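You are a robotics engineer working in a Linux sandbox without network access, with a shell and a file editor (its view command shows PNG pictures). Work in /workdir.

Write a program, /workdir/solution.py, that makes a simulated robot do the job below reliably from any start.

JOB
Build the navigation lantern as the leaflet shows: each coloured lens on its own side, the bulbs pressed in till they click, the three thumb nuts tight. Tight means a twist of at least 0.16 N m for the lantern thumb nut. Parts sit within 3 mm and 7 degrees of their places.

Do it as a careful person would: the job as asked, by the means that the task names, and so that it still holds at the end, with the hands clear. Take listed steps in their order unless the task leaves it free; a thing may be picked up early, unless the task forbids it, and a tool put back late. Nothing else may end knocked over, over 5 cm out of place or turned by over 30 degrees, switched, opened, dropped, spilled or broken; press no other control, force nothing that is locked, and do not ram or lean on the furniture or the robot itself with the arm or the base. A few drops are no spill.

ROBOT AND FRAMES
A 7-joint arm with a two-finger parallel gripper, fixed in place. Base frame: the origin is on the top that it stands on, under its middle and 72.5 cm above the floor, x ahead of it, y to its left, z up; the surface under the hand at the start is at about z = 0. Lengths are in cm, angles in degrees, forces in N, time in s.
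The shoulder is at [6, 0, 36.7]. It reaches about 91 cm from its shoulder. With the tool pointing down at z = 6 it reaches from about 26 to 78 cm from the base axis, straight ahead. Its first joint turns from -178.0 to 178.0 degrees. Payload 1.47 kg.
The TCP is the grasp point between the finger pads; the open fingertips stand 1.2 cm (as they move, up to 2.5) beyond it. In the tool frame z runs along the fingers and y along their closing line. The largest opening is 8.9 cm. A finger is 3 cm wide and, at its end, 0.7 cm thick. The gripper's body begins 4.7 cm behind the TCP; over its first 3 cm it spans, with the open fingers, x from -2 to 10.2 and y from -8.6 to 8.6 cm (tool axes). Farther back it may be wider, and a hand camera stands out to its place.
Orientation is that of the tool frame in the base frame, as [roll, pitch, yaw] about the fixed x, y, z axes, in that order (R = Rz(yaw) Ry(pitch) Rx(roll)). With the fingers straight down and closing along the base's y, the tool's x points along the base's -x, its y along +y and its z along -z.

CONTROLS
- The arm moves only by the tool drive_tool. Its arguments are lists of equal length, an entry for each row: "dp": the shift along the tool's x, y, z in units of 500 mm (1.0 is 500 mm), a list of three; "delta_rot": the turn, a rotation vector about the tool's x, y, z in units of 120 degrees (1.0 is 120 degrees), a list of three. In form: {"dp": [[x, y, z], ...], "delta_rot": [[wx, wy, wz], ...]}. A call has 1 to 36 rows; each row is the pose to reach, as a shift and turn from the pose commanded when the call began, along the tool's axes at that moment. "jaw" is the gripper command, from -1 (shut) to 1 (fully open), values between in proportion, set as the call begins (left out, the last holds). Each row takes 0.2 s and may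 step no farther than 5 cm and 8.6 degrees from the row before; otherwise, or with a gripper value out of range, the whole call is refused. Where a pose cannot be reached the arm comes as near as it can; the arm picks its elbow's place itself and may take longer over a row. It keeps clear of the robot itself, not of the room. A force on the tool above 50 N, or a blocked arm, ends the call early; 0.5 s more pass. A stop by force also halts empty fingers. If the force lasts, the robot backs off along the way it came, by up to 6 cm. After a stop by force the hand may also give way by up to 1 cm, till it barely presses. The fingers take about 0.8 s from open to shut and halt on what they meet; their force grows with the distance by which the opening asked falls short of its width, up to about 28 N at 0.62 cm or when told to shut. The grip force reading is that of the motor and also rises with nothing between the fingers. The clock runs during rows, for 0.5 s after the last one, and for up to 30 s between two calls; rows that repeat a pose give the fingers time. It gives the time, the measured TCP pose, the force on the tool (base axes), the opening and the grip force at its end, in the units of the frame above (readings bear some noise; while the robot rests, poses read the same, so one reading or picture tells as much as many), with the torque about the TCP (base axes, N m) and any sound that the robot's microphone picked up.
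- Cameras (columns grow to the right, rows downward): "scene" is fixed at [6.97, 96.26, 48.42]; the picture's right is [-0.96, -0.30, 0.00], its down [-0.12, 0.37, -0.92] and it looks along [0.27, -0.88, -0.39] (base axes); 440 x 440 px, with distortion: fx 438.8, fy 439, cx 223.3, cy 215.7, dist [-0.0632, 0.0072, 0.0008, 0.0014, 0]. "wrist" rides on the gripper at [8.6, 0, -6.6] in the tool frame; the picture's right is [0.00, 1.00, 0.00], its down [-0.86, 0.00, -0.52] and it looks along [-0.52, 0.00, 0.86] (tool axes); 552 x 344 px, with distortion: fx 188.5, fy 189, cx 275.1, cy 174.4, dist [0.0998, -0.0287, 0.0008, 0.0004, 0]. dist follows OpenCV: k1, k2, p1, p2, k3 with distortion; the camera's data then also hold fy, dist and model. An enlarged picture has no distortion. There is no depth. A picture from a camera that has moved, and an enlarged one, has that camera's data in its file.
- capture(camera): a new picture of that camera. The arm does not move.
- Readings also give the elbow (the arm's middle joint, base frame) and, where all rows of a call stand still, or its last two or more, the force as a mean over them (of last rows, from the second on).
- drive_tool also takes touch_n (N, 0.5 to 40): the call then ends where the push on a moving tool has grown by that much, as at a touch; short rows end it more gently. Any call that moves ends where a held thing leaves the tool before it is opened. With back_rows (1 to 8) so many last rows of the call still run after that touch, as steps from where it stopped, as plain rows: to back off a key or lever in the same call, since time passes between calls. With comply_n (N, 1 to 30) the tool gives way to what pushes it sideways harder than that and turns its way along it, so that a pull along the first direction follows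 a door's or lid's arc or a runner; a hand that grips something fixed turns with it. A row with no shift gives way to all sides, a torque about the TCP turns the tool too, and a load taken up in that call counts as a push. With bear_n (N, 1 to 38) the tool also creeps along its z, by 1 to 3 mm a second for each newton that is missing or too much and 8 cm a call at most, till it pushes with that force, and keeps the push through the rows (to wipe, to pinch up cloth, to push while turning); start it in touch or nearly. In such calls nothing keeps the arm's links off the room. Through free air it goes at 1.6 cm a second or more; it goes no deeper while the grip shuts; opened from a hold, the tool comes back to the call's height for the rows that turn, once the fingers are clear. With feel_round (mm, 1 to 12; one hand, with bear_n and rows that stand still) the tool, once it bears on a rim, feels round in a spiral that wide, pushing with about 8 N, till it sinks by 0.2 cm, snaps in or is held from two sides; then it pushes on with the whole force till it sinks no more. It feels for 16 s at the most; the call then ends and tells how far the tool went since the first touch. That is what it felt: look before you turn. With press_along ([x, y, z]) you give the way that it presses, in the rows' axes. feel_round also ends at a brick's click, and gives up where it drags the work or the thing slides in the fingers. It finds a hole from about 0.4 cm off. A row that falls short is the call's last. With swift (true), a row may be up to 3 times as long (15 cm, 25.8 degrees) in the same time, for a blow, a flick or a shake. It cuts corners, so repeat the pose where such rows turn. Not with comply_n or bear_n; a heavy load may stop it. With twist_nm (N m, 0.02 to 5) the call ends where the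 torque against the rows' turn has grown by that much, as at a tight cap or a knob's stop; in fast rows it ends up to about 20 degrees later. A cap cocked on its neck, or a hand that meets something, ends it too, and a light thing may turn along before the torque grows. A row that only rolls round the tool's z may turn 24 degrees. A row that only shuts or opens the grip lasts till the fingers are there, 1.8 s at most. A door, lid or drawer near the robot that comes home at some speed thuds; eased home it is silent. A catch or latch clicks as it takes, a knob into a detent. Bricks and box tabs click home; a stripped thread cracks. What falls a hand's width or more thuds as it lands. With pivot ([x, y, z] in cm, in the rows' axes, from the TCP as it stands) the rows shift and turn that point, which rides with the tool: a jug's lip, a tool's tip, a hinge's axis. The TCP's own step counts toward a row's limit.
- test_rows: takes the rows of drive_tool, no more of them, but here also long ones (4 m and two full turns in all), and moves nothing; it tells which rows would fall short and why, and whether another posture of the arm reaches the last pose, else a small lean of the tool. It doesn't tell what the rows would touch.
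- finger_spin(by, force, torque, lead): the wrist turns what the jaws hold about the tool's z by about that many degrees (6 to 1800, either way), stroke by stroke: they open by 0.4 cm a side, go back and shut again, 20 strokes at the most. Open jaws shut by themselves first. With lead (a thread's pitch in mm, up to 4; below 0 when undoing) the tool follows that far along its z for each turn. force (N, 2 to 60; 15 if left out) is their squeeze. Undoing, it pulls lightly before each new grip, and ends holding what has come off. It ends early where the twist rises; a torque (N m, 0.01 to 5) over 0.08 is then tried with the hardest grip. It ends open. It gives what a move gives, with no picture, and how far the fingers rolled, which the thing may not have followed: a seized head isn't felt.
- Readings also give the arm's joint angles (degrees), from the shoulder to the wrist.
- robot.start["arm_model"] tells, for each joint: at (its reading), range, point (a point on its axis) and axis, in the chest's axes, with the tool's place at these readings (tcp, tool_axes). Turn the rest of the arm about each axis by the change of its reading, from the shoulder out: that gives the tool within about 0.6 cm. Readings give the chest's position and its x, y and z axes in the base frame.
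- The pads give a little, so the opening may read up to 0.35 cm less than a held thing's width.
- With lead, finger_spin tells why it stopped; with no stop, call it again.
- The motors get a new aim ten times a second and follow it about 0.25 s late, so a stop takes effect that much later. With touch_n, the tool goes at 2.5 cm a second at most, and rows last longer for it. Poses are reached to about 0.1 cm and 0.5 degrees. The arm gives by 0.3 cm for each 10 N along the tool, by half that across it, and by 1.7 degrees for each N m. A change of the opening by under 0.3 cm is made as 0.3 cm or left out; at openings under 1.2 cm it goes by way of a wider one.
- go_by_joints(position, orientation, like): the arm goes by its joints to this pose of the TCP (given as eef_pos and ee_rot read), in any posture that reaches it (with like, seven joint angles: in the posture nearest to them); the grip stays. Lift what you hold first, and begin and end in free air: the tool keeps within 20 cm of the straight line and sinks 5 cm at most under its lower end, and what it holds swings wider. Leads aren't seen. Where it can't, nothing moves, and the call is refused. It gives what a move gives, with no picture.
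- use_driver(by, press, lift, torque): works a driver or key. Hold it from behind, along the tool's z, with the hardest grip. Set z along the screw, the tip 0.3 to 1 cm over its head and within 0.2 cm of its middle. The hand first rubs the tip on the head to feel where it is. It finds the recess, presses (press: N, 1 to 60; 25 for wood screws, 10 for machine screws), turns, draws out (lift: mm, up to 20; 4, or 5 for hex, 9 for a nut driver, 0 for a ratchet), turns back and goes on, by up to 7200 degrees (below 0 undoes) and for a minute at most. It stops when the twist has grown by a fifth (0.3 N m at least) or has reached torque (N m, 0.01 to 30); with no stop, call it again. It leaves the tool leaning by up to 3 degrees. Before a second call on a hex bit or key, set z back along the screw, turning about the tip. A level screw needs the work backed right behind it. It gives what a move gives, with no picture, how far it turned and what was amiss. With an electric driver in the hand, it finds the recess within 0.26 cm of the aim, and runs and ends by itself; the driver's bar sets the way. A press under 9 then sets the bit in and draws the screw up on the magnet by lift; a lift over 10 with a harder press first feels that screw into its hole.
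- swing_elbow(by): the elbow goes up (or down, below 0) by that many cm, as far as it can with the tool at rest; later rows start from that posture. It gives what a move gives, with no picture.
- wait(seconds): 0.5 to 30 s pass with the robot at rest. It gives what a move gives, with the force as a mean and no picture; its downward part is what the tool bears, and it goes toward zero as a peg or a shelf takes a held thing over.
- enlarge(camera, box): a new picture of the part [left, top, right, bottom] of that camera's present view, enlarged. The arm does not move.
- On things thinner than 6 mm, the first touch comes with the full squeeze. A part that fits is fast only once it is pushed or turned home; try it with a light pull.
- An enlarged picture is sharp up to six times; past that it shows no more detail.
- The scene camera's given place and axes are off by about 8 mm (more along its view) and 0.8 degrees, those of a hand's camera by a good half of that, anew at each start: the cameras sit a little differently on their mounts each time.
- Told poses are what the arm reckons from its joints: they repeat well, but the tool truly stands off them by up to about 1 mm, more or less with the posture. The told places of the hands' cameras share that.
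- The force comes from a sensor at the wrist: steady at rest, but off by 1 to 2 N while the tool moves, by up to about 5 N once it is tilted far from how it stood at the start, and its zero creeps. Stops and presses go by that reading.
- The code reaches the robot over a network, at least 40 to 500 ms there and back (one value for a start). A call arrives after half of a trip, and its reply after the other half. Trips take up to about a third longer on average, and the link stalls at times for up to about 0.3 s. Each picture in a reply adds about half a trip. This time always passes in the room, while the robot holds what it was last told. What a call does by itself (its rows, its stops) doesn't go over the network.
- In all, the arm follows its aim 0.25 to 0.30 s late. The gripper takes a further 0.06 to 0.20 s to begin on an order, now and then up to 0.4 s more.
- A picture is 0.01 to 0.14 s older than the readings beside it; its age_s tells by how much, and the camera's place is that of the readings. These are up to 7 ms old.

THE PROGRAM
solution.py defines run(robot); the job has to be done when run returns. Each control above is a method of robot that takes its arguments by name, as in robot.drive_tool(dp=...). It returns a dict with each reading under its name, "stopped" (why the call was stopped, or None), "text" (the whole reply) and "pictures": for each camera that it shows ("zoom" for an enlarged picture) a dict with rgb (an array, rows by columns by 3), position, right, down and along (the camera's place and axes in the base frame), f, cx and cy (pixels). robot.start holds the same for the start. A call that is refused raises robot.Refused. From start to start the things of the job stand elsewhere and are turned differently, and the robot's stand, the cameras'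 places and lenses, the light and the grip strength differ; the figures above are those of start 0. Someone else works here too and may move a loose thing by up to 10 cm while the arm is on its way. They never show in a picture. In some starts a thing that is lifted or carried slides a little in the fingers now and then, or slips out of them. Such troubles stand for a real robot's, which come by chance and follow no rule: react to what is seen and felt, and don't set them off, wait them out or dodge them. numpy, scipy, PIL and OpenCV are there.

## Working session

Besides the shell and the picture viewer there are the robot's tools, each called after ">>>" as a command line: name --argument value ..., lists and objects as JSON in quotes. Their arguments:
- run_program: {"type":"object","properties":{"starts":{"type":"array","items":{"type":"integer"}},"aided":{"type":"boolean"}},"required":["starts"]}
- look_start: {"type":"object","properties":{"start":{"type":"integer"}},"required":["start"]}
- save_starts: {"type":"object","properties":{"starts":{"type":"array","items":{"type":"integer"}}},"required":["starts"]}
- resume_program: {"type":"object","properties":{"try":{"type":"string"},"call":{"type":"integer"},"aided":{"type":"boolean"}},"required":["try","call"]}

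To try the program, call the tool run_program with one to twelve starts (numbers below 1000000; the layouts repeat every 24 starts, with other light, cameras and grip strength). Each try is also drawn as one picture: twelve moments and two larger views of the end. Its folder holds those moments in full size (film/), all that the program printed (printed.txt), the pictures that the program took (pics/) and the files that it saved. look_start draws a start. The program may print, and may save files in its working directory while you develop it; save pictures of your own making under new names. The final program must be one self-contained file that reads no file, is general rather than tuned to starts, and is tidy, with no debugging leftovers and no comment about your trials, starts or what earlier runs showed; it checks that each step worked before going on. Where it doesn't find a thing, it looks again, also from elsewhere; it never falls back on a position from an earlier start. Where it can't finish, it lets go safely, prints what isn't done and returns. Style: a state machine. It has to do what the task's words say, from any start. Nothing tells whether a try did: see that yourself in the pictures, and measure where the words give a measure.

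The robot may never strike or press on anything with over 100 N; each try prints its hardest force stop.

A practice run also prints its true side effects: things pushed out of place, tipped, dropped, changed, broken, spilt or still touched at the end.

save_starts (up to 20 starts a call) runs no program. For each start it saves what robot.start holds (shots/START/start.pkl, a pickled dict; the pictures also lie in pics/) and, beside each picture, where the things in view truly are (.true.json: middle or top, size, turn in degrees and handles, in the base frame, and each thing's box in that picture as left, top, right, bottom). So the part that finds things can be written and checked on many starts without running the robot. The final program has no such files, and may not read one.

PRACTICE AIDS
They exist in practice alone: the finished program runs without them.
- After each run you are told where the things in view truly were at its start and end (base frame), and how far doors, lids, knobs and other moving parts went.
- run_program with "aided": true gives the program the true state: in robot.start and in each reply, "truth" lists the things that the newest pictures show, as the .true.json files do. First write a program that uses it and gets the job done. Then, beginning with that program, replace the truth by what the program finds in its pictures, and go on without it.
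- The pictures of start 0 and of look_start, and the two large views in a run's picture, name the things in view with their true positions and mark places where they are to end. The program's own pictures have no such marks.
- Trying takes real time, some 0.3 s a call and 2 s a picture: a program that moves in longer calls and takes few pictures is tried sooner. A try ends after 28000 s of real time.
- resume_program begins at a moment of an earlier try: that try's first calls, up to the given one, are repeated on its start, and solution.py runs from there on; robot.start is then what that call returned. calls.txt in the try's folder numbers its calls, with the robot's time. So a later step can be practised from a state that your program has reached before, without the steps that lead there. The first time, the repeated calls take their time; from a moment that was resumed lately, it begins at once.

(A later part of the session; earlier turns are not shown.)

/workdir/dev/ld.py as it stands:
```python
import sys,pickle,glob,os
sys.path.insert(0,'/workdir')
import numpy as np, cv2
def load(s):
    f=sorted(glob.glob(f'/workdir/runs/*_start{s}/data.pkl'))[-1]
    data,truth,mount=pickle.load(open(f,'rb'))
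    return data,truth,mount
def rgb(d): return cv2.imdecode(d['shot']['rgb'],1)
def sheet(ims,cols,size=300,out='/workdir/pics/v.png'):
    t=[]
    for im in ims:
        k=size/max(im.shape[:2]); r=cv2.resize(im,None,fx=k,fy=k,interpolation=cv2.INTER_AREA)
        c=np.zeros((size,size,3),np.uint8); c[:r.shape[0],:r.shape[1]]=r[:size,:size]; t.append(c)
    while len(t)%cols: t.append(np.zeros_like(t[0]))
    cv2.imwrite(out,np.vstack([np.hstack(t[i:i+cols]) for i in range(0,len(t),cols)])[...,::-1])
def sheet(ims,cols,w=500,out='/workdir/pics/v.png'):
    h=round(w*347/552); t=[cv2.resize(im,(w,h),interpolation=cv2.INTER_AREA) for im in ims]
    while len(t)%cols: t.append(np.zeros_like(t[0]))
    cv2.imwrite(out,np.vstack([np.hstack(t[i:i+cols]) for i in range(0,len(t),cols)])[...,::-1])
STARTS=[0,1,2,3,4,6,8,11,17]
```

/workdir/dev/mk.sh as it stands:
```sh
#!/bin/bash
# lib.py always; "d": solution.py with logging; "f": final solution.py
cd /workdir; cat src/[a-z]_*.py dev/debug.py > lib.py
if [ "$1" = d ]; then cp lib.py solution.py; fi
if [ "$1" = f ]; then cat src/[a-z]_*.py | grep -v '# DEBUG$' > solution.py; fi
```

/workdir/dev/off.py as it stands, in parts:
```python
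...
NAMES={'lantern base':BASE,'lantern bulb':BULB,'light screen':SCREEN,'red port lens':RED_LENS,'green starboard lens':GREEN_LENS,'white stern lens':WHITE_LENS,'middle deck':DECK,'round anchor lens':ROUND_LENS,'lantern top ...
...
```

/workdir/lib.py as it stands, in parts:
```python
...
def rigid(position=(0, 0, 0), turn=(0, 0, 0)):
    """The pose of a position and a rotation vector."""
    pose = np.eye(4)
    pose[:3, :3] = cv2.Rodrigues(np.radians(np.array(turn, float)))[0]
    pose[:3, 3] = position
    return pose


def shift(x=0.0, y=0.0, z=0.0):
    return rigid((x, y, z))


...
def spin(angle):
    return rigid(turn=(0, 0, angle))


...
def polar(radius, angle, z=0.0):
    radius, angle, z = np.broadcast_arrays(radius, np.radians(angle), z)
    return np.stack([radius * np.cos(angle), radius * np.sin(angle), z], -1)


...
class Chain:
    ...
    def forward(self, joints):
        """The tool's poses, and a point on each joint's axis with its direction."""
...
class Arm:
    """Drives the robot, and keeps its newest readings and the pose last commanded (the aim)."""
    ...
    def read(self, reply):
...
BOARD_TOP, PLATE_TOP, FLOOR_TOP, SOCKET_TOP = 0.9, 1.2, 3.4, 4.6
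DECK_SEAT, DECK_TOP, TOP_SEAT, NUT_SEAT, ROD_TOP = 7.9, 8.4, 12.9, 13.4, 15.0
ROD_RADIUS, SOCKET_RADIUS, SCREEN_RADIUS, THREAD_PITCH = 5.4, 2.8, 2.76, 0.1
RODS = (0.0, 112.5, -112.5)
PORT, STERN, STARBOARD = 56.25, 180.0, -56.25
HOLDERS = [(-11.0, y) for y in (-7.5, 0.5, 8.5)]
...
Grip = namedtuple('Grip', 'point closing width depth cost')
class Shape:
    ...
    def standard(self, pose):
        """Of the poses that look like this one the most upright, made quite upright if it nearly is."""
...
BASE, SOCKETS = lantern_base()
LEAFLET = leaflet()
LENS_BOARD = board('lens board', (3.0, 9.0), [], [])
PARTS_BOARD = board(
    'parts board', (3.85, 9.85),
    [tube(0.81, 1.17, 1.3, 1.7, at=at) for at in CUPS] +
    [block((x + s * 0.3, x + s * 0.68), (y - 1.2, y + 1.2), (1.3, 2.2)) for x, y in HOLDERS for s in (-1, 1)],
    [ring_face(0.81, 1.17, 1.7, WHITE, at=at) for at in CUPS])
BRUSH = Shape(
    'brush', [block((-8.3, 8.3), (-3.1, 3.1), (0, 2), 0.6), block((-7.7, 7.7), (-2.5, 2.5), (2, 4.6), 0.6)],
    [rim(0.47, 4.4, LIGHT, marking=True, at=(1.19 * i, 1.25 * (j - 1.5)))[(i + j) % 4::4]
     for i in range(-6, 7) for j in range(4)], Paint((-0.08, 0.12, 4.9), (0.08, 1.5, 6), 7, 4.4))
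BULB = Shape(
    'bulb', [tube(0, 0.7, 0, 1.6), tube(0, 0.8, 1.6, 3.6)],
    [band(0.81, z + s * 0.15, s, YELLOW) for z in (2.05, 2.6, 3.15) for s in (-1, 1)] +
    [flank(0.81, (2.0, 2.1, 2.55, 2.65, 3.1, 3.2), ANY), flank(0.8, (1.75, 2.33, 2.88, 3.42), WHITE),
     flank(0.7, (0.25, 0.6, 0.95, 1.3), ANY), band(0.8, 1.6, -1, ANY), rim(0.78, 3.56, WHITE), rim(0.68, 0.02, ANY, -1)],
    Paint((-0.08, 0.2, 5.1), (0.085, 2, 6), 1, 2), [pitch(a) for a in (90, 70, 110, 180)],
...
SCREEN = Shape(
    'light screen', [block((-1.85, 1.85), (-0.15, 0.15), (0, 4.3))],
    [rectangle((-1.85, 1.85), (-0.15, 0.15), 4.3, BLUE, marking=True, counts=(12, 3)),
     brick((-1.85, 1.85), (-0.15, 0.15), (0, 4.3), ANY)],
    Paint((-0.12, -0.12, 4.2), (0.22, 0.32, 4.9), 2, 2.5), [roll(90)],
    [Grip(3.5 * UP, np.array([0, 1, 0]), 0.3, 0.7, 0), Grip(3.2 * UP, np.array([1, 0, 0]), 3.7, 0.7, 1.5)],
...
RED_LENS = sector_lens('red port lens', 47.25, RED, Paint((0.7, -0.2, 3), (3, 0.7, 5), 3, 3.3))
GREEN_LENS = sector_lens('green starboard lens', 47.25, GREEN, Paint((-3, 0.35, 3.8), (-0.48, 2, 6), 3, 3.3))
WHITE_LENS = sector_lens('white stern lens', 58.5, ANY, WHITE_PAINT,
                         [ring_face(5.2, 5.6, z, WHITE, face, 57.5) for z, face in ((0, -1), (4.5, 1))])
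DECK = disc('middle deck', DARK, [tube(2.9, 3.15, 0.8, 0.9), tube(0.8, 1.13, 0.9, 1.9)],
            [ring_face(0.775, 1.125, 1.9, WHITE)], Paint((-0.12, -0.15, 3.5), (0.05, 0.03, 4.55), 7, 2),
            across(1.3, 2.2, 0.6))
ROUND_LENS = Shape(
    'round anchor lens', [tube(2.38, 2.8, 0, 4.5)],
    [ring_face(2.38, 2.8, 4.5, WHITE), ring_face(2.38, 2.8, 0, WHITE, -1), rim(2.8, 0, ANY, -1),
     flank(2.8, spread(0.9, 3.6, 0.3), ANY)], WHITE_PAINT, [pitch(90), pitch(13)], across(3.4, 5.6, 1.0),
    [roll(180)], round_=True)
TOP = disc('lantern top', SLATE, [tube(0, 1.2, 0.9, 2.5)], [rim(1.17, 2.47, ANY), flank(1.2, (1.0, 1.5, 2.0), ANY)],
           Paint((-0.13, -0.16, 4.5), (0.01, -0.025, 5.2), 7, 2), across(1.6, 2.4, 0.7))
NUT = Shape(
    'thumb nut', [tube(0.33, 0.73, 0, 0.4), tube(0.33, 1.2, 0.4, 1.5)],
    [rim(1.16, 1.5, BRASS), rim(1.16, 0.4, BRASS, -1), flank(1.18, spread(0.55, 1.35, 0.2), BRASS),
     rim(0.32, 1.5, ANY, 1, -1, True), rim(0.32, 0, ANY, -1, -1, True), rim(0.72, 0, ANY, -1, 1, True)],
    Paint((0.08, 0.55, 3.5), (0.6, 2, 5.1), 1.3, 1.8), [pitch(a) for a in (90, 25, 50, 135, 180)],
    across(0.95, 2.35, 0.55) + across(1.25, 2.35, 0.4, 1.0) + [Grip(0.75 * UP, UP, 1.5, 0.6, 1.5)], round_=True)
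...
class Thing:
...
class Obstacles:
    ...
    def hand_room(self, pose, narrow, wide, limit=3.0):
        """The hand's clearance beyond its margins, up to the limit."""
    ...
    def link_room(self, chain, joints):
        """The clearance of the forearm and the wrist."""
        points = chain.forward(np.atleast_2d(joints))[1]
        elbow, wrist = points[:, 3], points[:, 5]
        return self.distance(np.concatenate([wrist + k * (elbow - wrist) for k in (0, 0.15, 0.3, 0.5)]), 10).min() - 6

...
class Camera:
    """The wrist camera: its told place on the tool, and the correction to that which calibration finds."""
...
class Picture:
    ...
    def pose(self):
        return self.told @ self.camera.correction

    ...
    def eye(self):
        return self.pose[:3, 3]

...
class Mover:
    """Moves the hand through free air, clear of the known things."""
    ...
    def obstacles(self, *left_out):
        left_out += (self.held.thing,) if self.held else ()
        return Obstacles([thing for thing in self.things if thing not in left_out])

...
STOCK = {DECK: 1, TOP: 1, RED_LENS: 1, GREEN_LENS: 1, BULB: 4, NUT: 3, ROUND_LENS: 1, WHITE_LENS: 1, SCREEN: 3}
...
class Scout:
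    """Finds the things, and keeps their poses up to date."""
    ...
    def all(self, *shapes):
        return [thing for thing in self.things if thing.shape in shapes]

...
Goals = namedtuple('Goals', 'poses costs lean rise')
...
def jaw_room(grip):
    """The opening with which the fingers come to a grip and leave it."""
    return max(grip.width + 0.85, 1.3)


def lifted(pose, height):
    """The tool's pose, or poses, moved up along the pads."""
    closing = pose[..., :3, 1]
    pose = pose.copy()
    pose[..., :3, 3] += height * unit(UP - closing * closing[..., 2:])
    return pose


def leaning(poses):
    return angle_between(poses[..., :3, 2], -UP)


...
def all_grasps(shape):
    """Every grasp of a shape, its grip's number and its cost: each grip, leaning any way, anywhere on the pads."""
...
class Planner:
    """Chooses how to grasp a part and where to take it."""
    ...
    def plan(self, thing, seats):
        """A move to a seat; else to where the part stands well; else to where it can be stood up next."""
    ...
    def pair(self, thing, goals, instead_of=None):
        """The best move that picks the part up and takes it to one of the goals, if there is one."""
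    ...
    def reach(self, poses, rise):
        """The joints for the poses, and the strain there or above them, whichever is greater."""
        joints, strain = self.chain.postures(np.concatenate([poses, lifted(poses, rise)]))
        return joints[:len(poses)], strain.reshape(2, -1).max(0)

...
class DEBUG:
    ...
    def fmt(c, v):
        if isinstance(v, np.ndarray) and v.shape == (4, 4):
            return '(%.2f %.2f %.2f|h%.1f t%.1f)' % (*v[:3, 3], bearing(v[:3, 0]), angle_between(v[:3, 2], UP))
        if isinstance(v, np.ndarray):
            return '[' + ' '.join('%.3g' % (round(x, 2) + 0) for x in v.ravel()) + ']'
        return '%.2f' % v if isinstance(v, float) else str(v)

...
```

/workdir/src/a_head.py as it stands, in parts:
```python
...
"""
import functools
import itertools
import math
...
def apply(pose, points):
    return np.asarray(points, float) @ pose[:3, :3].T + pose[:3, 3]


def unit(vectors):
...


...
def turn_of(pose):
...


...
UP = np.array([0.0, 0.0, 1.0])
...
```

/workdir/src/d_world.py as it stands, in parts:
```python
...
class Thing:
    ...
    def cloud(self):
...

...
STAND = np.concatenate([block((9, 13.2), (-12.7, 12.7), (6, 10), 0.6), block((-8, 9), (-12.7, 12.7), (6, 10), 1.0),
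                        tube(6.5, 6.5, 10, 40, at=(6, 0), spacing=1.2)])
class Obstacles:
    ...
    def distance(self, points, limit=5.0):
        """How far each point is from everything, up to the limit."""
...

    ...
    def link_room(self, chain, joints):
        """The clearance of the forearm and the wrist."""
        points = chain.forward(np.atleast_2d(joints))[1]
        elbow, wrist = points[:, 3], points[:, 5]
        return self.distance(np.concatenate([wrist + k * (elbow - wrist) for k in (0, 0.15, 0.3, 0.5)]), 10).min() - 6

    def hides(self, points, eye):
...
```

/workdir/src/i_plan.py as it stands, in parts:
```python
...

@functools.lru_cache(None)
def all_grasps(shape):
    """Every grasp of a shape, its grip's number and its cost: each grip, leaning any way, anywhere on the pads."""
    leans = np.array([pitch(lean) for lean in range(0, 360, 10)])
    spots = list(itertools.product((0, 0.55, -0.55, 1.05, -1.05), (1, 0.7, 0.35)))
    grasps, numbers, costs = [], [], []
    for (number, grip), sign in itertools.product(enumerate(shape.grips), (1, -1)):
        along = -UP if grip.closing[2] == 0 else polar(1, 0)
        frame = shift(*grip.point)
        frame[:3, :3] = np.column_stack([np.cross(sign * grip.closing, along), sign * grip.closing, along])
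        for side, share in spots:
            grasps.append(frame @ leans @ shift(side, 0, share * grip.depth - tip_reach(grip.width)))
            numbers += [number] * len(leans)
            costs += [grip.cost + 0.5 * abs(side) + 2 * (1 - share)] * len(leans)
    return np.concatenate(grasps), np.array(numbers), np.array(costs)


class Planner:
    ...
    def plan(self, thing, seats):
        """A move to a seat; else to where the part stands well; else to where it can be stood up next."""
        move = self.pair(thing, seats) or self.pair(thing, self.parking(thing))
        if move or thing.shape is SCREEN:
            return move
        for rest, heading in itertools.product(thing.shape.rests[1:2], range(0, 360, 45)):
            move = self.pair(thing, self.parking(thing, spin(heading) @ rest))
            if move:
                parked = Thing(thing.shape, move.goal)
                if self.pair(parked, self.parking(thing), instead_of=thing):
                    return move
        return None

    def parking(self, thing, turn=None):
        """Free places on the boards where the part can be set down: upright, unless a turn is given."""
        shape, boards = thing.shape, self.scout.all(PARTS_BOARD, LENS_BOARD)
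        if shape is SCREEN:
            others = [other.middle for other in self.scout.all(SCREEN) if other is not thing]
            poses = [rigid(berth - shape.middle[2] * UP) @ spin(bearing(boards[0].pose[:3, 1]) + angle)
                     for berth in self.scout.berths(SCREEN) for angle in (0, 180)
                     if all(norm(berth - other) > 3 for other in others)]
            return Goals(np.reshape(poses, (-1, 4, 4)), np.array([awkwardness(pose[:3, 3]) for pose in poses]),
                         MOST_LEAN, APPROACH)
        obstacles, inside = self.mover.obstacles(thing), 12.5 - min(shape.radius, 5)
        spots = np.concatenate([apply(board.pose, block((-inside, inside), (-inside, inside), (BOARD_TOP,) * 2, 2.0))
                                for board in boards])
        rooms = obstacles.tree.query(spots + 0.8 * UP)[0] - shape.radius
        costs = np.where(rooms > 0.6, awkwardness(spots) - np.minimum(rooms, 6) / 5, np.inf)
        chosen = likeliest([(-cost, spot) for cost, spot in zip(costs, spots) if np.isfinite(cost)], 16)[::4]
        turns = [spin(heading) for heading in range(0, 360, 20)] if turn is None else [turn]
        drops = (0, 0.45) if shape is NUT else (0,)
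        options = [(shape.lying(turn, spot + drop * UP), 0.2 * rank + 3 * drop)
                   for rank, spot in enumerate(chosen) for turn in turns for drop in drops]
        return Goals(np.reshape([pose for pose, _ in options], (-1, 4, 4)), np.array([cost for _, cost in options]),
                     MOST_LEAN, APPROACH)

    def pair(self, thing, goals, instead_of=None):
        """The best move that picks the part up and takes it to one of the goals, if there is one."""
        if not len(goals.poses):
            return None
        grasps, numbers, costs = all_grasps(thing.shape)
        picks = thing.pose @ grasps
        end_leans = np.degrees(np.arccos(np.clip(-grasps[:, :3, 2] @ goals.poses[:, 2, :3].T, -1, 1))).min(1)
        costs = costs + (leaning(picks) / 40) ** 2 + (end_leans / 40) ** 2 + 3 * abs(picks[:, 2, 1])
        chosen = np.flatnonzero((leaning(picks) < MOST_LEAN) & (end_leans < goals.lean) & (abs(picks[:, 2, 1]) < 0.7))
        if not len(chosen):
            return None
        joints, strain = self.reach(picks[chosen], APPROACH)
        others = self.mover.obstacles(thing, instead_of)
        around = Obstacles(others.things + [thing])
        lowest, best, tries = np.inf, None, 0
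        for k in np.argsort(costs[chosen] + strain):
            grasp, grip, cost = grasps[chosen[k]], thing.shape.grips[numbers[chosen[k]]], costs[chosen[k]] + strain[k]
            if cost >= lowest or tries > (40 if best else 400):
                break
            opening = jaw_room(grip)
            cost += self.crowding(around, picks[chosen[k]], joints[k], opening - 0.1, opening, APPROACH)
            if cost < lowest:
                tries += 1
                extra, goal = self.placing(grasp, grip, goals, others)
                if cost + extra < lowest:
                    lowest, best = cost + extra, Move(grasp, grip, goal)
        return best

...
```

View /workdir/pics/v.png

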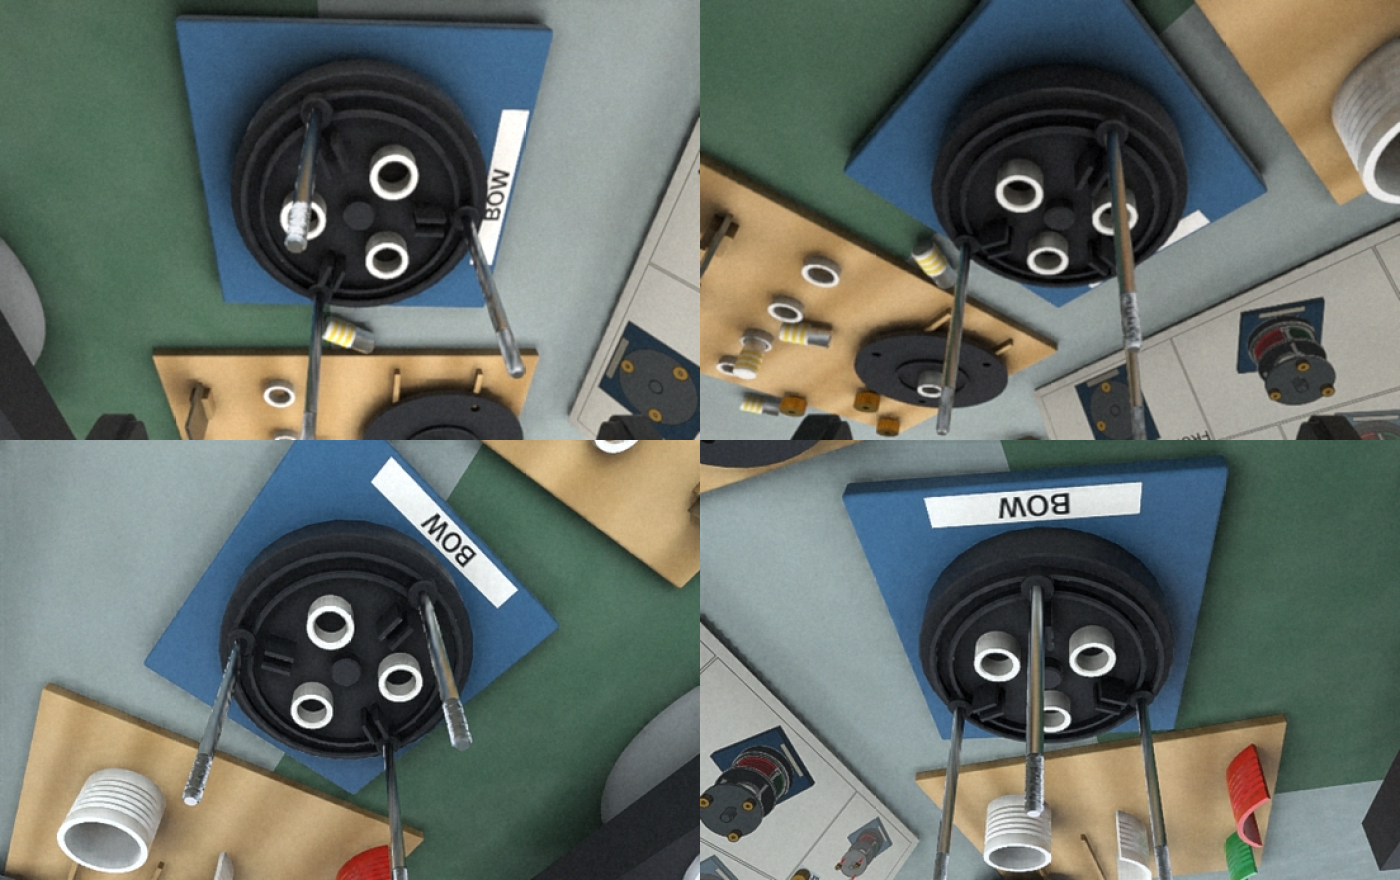

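```bash
cd /workdir; cat > src/j_steps.py <<'E'


# -------------------------------------------------------------------------------------------------------- leaflet

# A step: the part, what carries it, its seat on that, how far above the seat the two meet, how far the tool may lean.
Step = namedtuple('Step', 'shape carrier seat entry lean')

NUT_START = 14.0
STEPS = [
    *[Step(BULB, BASE, rigid(polar(SOCKET_RADIUS, angle, FLOOR_TOP)), 1.2, 21) for angle in (PORT, STERN, STARBOARD)],
    *[Step(SCREEN, BASE, spin(angle) @ shift(SCREEN_RADIUS, 0, FLOOR_TOP), 1.6, 36) for angle in RODS],
    Step(GREEN_LENS, BASE, spin(STARBOARD) @ shift(z=FLOOR_TOP), 0.6, 36),
    Step(WHITE_LENS, BASE, spin(STERN) @ shift(z=FLOOR_TOP), 0.6, 36),
    Step(RED_LENS, BASE, spin(PORT) @ shift(z=FLOOR_TOP), 0.6, 36),
    Step(DECK, BASE, shift(z=DECK_SEAT), ROD_TOP - DECK_SEAT, 36),
    Step(BULB, DECK, shift(z=0.6), 1.3, 21),
    Step(ROUND_LENS, DECK, shift(z=0.5), 0.4, 36),
    Step(TOP, BASE, shift(z=TOP_SEAT), ROD_TOP - TOP_SEAT, 36),
    *[Step(NUT, BASE, rigid(polar(ROD_RADIUS, angle, NUT_START)), ROD_TOP - NUT_START, 16) for angle in RODS]]


def seat_goals(shape, seat, lean):
    """All the poses in which a part sits right in its seat."""
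    turns = [spin(angle) for angle in range(0, 360, 15)] if shape.round else [np.eye(4)]
    poses = np.array([seat @ turn @ alike for turn in turns for alike in shape.alike])
    return Goals(poses, np.zeros(len(poses)), lean, ROD_TOP + 1.5 - seat[2, 3])
E
dev/mk.sh; cat > dev/pl.py <<'E'
from off import *
import pickle,sys
from multiprocessing import Pool
class R: pass
def world(s):
    r=R(); r.start=pickle.load(open(f'/workdir/shots/{s}/start.pkl','rb'))
    arm=Arm(r); cam=Camera(r,arm); things=[]; mv=Mover(arm,cam,things); sc=Scout(mv); pl=Planner(mv,sc)
    scen=pickle.load(open(f'/workdir/dev/scenery{s}.pkl','rb'))
    scen=list(scen.values()) if isinstance(scen,dict) else scen
    for sh,p in zip((BASE,LEAFLET,PARTS_BOARD,LENS_BOARD,BRUSH),scen):
        if not (s==11 and sh is BRUSH): things.append(Thing(sh,p[1] if isinstance(p,tuple) else p))
    by={sh.name:sh for sh in STOCK}
    for n,p in pickle.load(open(f'/workdir/dev/parts{s}.pkl','rb')):
        sh=by.get(n) or NAMES[n]
        if sh is not SCREEN: things.append(Thing(sh,sh.standard(p)))
    pb=sc.all(PARTS_BOARD)[0]
    for x,y in HOLDERS: things.append(Thing(SCREEN,pb.pose@shift(x,y,BOARD_TOP)@spin(90)))
    return mv,sc,pl
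def go(s):
    mv,sc,pl=world(s); out=[f'start {s} base '+DEBUG.fmt(sc.all(BASE)[0].pose)]; seated=[]
    for step in STEPS:
        seat=sc.all(step.carrier)[0].pose@step.seat; goals=seat_goals(step.shape,seat,step.lean)
        loose=[t for t in sc.all(step.shape) if t not in seated]
        if not loose: out.append(f'  {step.shape.name} none'); continue
        th=loose[0]; msg=f'  {step.shape.name[:12]:12s} {DEBUG.fmt(th.pose)}'
        for k in range(4):
            t=time.time(); m=pl.plan(th,goals); dt=time.time()-t
            if m is None: msg+=f' NO PLAN {dt:.1f}s'; break
            done=any(np.allclose(m.goal,g) for g in goals.poses)
            msg+=f' | {"seat" if done else "park"} {leaning(th.pose@m.grasp):.0f}>{leaning(m.goal@m.grasp):.0f} {dt:.1f}s'
            th.pose=m.goal
            if done: break
        th.pose=seat; seated.append(th); out.append(msg)
    return '\n'.join(out)
if __name__=='__main__':
    for o in Pool(2).imap(go,[int(a) for a in sys.argv[1:]] or STARTS): print(o)
E
cd dev; python -c "
import pickle
print(pickle.load(open('scenery0.pkl','rb'))[:1] if isinstance(pickle.load(open('scenery0.pkl','rb')),list) else pickle.load(open('scenery0.pkl','rb')).keys())"; OMP_NUM_THREADS=1 timeout 550 python pl.py 0 4
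```

```text
[array([[ 9.99428469e-01,  3.38043813e-02,  0.00000000e+00,
         3.28904809e+01],
       [-3.38043813e-02,  9.99428469e-01,  0.00000000e+00,
         6.28574387e+00],
       [ 0.00000000e+00,  0.00000000e+00,  1.00000000e+00,
         2.02847666e-02],
       [ 0.00000000e+00,  0.00000000e+00,  0.00000000e+00,
         1.00000000e+00]])]
start 0 base (32.89 6.29 0.02|h-1.9 t0.0)
  bulb         (33.22 -35.22 0.66|h-168.9 t87.8) | park 48>40 0.7s | seat 0>0 1.2s
  bulb         (26.39 -21.63 0.87|h128.9 t0.0) | seat 0>0 1.7s
  bulb         (30.40 -16.57 1.56|h-156.4 t87.4) | park 3>0 1.8s | park 50>40 0.5s | seat 0>0 1.1s
  light screen (20.46 -26.68 1.01|h90.1 t0.0) | seat 0>0 1.0s
  light screen (20.44 -18.68 1.01|h90.1 t0.0) | seat 10>10 1.2s
  light screen (20.43 -10.68 1.01|h90.1 t0.0) | seat 10>10 0.6s
  green starbo (15.85 36.35 0.88|h0.0 t0.0) | seat 0>0 1.2s
  white stern  (30.75 24.95 0.95|h174.7 t0.0) | seat 10>10 1.4s
  red port len (15.83 22.86 0.94|h0.2 t0.0) | seat 0>0 1.8s
  middle deck  (39.24 -15.53 1.60|h-179.5 t0.0) | seat 0>0 2.7s
  bulb         (33.32 -5.10 0.74|h152.6 t88.2) NO PLAN 6.2s
  round anchor (39.95 21.50 0.94|h-0.2 t0.0) | seat 0>0 1.7s
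  lantern top  (37.57 42.64 1.36|h-50.6 t12.6) | seat 13>0 1.3s
  thumb nut    (33.23 -31.13 0.96|h-11.4 t0.0) | seat 0>0 0.8s
  thumb nut    (37.91 -25.03 0.94|h152.2 t0.0) | seat 0>0 0.8s
  thumb nut none
start 4 base (35.17 6.00 0.01|h-0.2 t0.0)
  bulb         (33.76 -27.16 1.62|h-38.5 t87.3) | park 37>50 0.8s | seat 0>0 1.1s
  bulb         (26.48 -27.41 0.93|h110.0 t0.0) | seat 0>0 1.6s
  bulb         (26.50 -9.46 0.96|h148.9 t0.0) | seat 0>0 2.2s
  light screen (20.48 -26.34 0.95|h89.9 t0.0) | seat 0>0 1.0s
  light screen (20.49 -18.34 0.95|h89.9 t0.0) | seat 10>10 1.0s
  light screen (20.50 -10.34 0.95|h89.9 t0.0) | seat 10>10 0.6s
  green starbo (15.80 37.06 0.95|h-2.1 t0.0) | seat 0>0 1.2s
  white stern  (21.80 23.83 0.96|h-2.3 t0.0) | seat 0>0 2.0s
  red port len (15.24 23.55 0.99|h-2.0 t0.0) | seat 0>0 1.6s
  middle deck  (38.29 -13.10 1.64|h179.8 t0.0) | seat 0>0 2.4s
  bulb         (26.12 -5.93 1.75|h-177.8 t89.7) | park 10>10 1.7s | park 50>40 0.3s | seat 0>0 0.9s
  round anchor (41.00 23.61 0.96|h-65.3 t0.0) | seat 0>0 1.7s
  lantern top  (35.79 40.04 1.65|h-167.8 t0.0) | seat 0>0 2.3s
  thumb nut    (35.90 -32.69 1.21|h87.0 t90.6) | park 61>30 4.7s | seat 0>0 0.7s
  thumb nut    (35.29 -23.90 0.94|h-1.4 t0.0) | seat 0>0 0.7s
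  thumb nut none
```

```bash
cd /workdir/dev; OMP_NUM_THREADS=1 timeout 570 python pl.py 1 2 3 6 8 11 17 | grep -v "| seat [0-9>]* [0-9.]*s$\|none" ; OMP_NUM_THREADS=1 timeout 570 python pl.py 1 2 3 6 8 11 17 | grep "park.*seat"
```

```text
start 1 base (39.28 -24.43 -0.32|h7.5 t0.0)
start 2 base (30.13 6.75 0.40|h-177.7 t0.0)
start 3 base (31.00 5.27 0.20|h-101.1 t0.0)
  green starbo (15.89 36.40 0.94|h0.1 t0.0) | park 0>0 7.5s | park 0>0 6.9s | park 0>0 7.2s | park 0>0 6.8s
start 6 base (36.38 -31.57 -0.00|h86.4 t0.0)
start 8 base (46.43 4.41 -0.46|h134.4 t0.0)
  light screen (17.09 -11.97 0.83|h45.4 t0.0) | park 30>30 1.5s | park 30>30 1.6s | park 30>30 1.5s | park 30>30 1.5s
start 11 base (29.66 -35.20 0.12|h177.5 t0.0)
  bulb         (56.21 -67.21 0.73|h92.1 t87.0) NO PLAN 4.7s
start 17 base (29.00 45.75 0.04|h-179.8 t0.0)
  bulb         (32.45 -66.70 0.78|h178.5 t88.0) | park 48>40 0.4s | seat 0>0 0.9s
  bulb         (40.70 -65.07 0.70|h6.7 t87.3) | park 23>20 1.2s | park 30>60 0.3s | seat 0>0 1.0s
  bulb         (35.44 -49.65 1.59|h-40.2 t87.1) | park 27>60 0.4s | seat 0>0 2.5s
  green starbo (13.98 6.64 0.94|h1.2 t0.0) | park 30>30 1.8s | seat 0>0 1.2s
  red port len (14.20 -6.87 0.91|h1.3 t0.0) | park 30>30 2.1s | seat 0>0 1.1s
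  bulb         (30.22 -29.27 1.58|h-30.5 t86.9) | park 37>50 0.6s | seat 0>0 5.0s
  bulb         (46.69 -25.66 1.64|h-159.1 t88.8) | park 49>40 0.7s | seat 0>0 1.9s
  bulb         (36.17 -24.82 1.57|h-18.2 t86.8) | park 37>50 0.4s | seat 0>0 0.9s
  thumb nut    (39.89 -5.53 0.37|h119.5 t32.0) | park 8>30 5.5s | seat 0>0 0.8s
  bulb         (33.60 -34.10 0.82|h-160.8 t89.4) | park 49>40 0.8s | seat 0>0 1.0s
  bulb         (41.69 -23.11 1.68|h-113.8 t87.2) | park 57>30 0.9s | seat 10>10 10.4s
  bulb         (-3.40 -43.78 1.84|h32.7 t89.6) | park 50>40 0.9s | seat 0>0 1.4s
  bulb         (-4.19 -25.84 0.81|h-179.4 t87.7) | park 38>50 1.0s | seat 0>0 0.9s
  bulb         (22.33 -21.81 1.64|h-78.5 t87.2) | park 27>60 0.4s | seat 0>0 0.8s
  bulb         (33.46 -32.19 0.85|h-91.2 t87.3) | park 3>0 2.3s | park 40>50 0.6s | seat 0>0 2.4s
  bulb         (15.54 -25.46 0.78|h113.4 t89.7) | park 0>0 1.5s | park 40>50 0.6s | seat 0>0 1.0s
  bulb         (43.06 -9.75 1.77|h-154.4 t105.8) | park 16>0 1.5s | park 40>50 0.6s | seat 0>0 0.8s
  bulb         (34.54 -5.48 1.68|h-111.5 t87.6) | park 38>50 1.1s | seat 0>0 0.8s
  bulb         (27.73 -70.18 1.73|h38.8 t87.9) | park 48>40 0.2s | seat 0>0 0.8s
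  green starbo (16.15 -2.19 0.89|h-0.5 t0.0) | park 30>30 1.6s | seat 10>10 0.7s
  bulb         (30.33 5.10 0.74|h-59.0 t87.5) | park 37>50 0.6s | seat 0>0 1.8s
  bulb         (43.39 10.56 1.65|h3.5 t86.7) | park 48>40 0.5s | seat 0>0 0.8s
  bulb         (39.70 12.74 1.65|h-76.0 t87.1) | park 47>40 0.9s | seat 0>0 0.8s
```

```bash
cd /workdir/dev; cat > pl2.py <<'E'
from pl import *
mv,sc,pl=world(3)
th=sc.all(GREEN_LENS)[0]; step=STEPS[6]; seat=sc.all(BASE)[0].pose@step.seat; goals=seat_goals(step.shape,seat,step.lean)
print(DEBUG.fmt(seat), DEBUG.fmt(sc.all(LEAFLET)[0].pose))
gr,nu,co=all_grasps(th.shape); ob=mv.obstacles(th)
for k in np.argsort(co+leaning(seat@gr)/40)[:14]:
    end=seat@gr[k]; j,st=pl.reach(end[None],goals.rise); g=th.shape.grips[nu[k]]
    print(DEBUG.fmt(end),st,j.round(), [round(ob.hand_room(lifted(end,h),g.width,jaw_room(g)),2) for h in (0,3,6,13)], ob.link_room(pl.chain,j).round(1))
mv,sc,pl=world(8)
for t in sc.all(SCREEN): print(DEBUG.fmt(t.pose))
for th in sc.all(SCREEN):
  for step in STEPS[3:6]:
    seat=sc.all(BASE)[0].pose@step.seat; goals=seat_goals(step.shape,seat,step.lean)
    m=pl.pair(th,goals); print(m and leaning(th.pose@m.grasp),end=' ')
  print()
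E
OMP_NUM_THREADS=1 python pl2.py
```

```text
(31.00 5.27 3.60|h-157.3 t0.0) (49.17 6.50 0.13|h-2.2 t0.0)
(26.13 3.23 9.07|h112.7 t180.0) [1.194] [[   9.  -10.    0.  182.   -0.    8. -104.]] [np.float64(1.49), np.float64(2.08), np.float64(2.55), 3.0] -1.6
(26.13 3.23 9.07|h-67.3 t180.0) [1.127] [[  9. -10.   0. 182.  -0.   8.  76.]] [np.float64(1.49), np.float64(2.08), np.float64(2.55), 3.0] -1.6
(26.03 3.49 9.05|h112.7 t170.0) [inf] [[  4.  -9.   0. 179. -54.  12. -55.]] [np.float64(0.09), np.float64(0.99), np.float64(2.08), 3.0] -0.7
(26.24 2.98 9.05|h-67.3 t170.0) [0.721] [[  9.  -8.   0. 177.  36.  17.  41.]] [np.float64(0.1), np.float64(1.0), np.float64(2.09), 3.0] 0.1
(26.03 3.49 9.05|h-67.3 t170.0) [inf] [[  4.  -9.   0. 179. -54.  12. 125.]] [np.float64(0.09), np.float64(0.99), np.float64(2.08), 3.0] -0.7
(26.24 2.98 9.05|h112.7 t170.0) [0.866] [[   9.   -8.    0.  177.   36.   17. -139.]] [np.float64(0.1), np.float64(1.0), np.float64(2.09), 3.0] 0.1
(25.92 3.74 9.07|h112.7 t180.0) [1.222] [[  11.  -10.    0.  182.   -0.    8. -102.]] [np.float64(0.94), np.float64(1.7), np.float64(2.0), 3.0] -1.7
(25.92 3.74 9.07|h-67.3 t180.0) [1.163] [[ 11. -10.   0. 182.  -0.   8.  78.]] [np.float64(0.94), np.float64(1.7), np.float64(2.0), 3.0] -1.7
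(26.35 2.73 9.07|h112.7 t180.0) [1.162] [[   8.  -10.    0.  181.   -0.    8. -105.]] [np.float64(0.95), np.float64(1.71), np.float64(2.01), 3.0] -1.6
(26.35 2.73 9.07|h-67.3 t180.0) [1.087] [[  8. -10.   0. 181.  -0.   8.  75.]] [np.float64(0.95), np.float64(1.71), np.float64(2.01), 3.0] -1.6
(26.56 2.42 9.07|h-57.3 t180.0) [1.015] [[  7.  -9.   0. 181.  -0.   9.  64.]] [np.float64(0.9), np.float64(1.68), np.float64(1.95), 3.0] -1.5
(26.56 2.42 9.07|h122.7 t180.0) [1.144] [[   7.   -9.    0.  181.   -0.    9. -116.]] [np.float64(0.9), np.float64(1.68), np.float64(1.95), 3.0] -1.5
(25.85 4.11 9.07|h-77.3 t180.0) [1.189] [[ 12. -10.   0. 182.  -0.   8.  89.]] [np.float64(0.9), np.float64(1.68), np.float64(1.95), 3.0] -1.7
(25.85 4.11 9.07|h102.7 t180.0) [1.193] [[ 12. -10.   0. 182.  -0.   8. -91.]] [np.float64(0.9), np.float64(1.68), np.float64(1.95), 3.0] -1.7
(17.09 -11.97 0.83|h45.4 t0.0)
(22.71 -6.28 0.83|h45.4 t0.0)
(28.33 -0.59 0.83|h45.4 t0.0)
None None None 
10.000000000649868 10.000000000649868 10.000000000649868 
10.000000000649868 10.000000000649868 0.00011459665254114654 
```

```bash
cd /workdir; python - <<'E'
import re
def sub(f,a,b):
    s=open(f).read(); assert s.count(a)==1,(f,a,s.count(a)); open(f,'w').write(s.replace(a,b))
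sub('src/d_world.py','''        """The clearance of the forearm and the wrist."""
        points = chain.forward(np.atleast_2d(joints))[1]
        elbow, wrist = points[:, 3], points[:, 5]
        return self.distance(np.concatenate([wrist + k * (elbow - wrist) for k in (0, 0.15, 0.3, 0.5)]), 10).min() - 6
''','''        """The clearance of the forearm and the wrist, which keep off the robot by themselves."""
        elbow, wrist = chain.forward(joints[None])[1][0, [3, 5]]
        points = wrist + np.outer((0, 0.15, 0.3, 0.5), elbow - wrist)
        return norm(self.cloud[len(STAND)::7, None] - points, axis=2).min(initial=wrist[2]) - 6
''')
sub('src/i_plan.py','''@functools.lru_cache(None)
def all_grasps(shape):
    """Every grasp of a shape, its grip's number and its cost: each grip, leaning any way, anywhere on the pads."""
''','''def rough_grips(thing):
    """Level grips from all sides on a part as it lies, whatever its faces."""
    grips, to_own = [], inv(thing.pose)
    depth = min(0.55, np.ptp(thing.cloud[:, 2]) / 2 - 0.12)
    for closing in polar(1, np.arange(0, 180, 10)):
        along = (thing.cloud - thing.middle) @ closing
        point, width = thing.middle + closing * (along.max() + along.min()) / 2, np.ptp(along)
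        if width < 7.5:
            grips.append(Grip(apply(to_own, point), to_own[:3, :3] @ closing, width, depth, width / 4))
    return grips


def all_grasps(grips):
    """Grasps, their grips' numbers and their costs: each grip, leaning any way, anywhere on the pads."""
''')
sub('src/i_plan.py','''itertools.product(enumerate(shape.grips), (1, -1)):
        along = -UP if grip.closing[2] == 0 else polar(1, 0)
''','''itertools.product(enumerate(grips), (1, -1)):
        along = unit(grip.closing * grip.closing[2] - UP) if abs(grip.closing[2]) < 0.99 else unit(np.cross((0, 1, 0), grip.closing))
''')
sub('src/i_plan.py','''        """A move to a seat; else to where the part stands well; else to where it can be stood up next."""
        move = self.pair(thing, seats) or self.pair(thing, self.parking(thing))
        if move or thing.shape is SCREEN:
            return move
        for rest, heading in itertools.product(thing.shape.rests[1:2], range(0, 360, 45)):
            move = self.pair(thing, self.parking(thing, spin(heading) @ rest))
            if move:
                parked = Thing(thing.shape, move.goal)
                if self.pair(parked, self.parking(thing), instead_of=thing):
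                    return move
        return None
''','''        """A move to a seat; else to where the part stands well; else to where it can be stood up next."""
        move = self.pair(thing, seats) or self.pair(thing, self.parking(thing))
        if move:
            return move
        for rest, heading in itertools.product(thing.shape.rests[1:2], range(0, 360, 45)):
            move = self.pair(thing, self.parking(thing, [spin(heading) @ rest]))
            if move and self.pair(Thing(thing.shape, move.goal), self.parking(thing), instead_of=thing):
                return move
        return None

    def shifting(self, thing):
        """A move that takes a part out of an awkward place by any grip, and leaves it lying as it does."""
        grips, turn = rough_grips(thing), rigid(turn=turn_of(thing.pose))
        return self.pair(thing, self.parking(thing, [spin(heading) @ turn for heading in range(0, 360, 30)]), grips)
''')
sub('src/i_plan.py','''    def parking(self, thing, turn=None):
        """Free places on the boards where the part can be set down: upright, unless a turn is given."""
        shape, boards = thing.shape, self.scout.all(PARTS_BOARD, LENS_BOARD)
        if shape is SCREEN:
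            others = [other.middle for other in self.scout.all(SCREEN) if other is not thing]
''','''    def parking(self, thing, turns=None):
        """Free places on the boards where the part can be set down: upright, unless turns are given."""
        shape, boards = thing.shape, self.scout.all(PARTS_BOARD, LENS_BOARD)
        if shape is SCREEN and not turns:
            others = [other.middle for other in self.scout.all(SCREEN)]
''')
sub('src/i_plan.py','''        turns = [spin(heading) for heading in range(0, 360, 20)] if turn is None else [turn]
''','''        turns = turns or [spin(heading) for heading in range(0, 360, 20)]
''')
sub('src/i_plan.py','''    def pair(self, thing, goals, instead_of=None):
        """The best move that picks the part up and takes it to one of the goals, if there is one."""
        if not len(goals.poses):
            return None
        grasps, numbers, costs = all_grasps(thing.shape)
''','''    def pair(self, thing, goals, grips=None, instead_of=None):
        """The best move that picks the part up and takes it to one of the goals, if there is one."""
        grips = thing.shape.grips if grips is None else grips
        if not (len(goals.poses) and grips):
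            return None
        grasps, numbers, costs = all_grasps(grips)
''')
sub('src/i_plan.py','thing.shape.grips[numbers[chosen[k]]]','grips[numbers[chosen[k]]]')
sub('src/a_head.py','import functools\n','')
sub('dev/pl.py','m=pl.plan(th,goals);','m=pl.plan(th,goals) or (msg:=msg+" ROUGH") and pl.shifting(th);')
E
dev/mk.sh; cd dev;  OMP_NUM_THREADS=1 timeout 570 python pl.py 0 3 8 11 | grep -v "| seat [0-9>]* [0-9.]*s$\|none\|^  bulb.*park [0-9>]* [0-9.]*s | seat" ;
```

```text
start 0 base (32.89 6.29 0.02|h-1.9 t0.0)
start 3 base (31.00 5.27 0.20|h-101.1 t0.0)
start 8 base (46.43 4.41 -0.46|h134.4 t0.0)
start 11 base (29.66 -35.20 0.12|h177.5 t0.0)
```

```bash
cd /workdir/dev;  OMP_NUM_THREADS=1 timeout 570 python pl.py 0 3 8 11 | grep  "ROUGH\|screen.*park\|start"
```

```text
start 0 base (32.89 6.29 0.02|h-1.9 t0.0)
  bulb         (33.32 -5.10 0.74|h152.6 t88.2) ROUGH | park 14>14 10.2s | park 48>40 0.7s | seat 0>0 1.1s
start 3 base (31.00 5.27 0.20|h-101.1 t0.0)
start 8 base (46.43 4.41 -0.46|h134.4 t0.0)
  light screen (17.09 -11.97 0.83|h45.4 t0.0) ROUGH | park 20>20 3.3s | seat 10>10 1.0s
start 11 base (29.66 -35.20 0.12|h177.5 t0.0)
  bulb         (56.21 -67.21 0.73|h92.1 t87.0) ROUGH | park 35>35 6.8s | park 27>60 0.7s | seat 0>0 1.0s
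```

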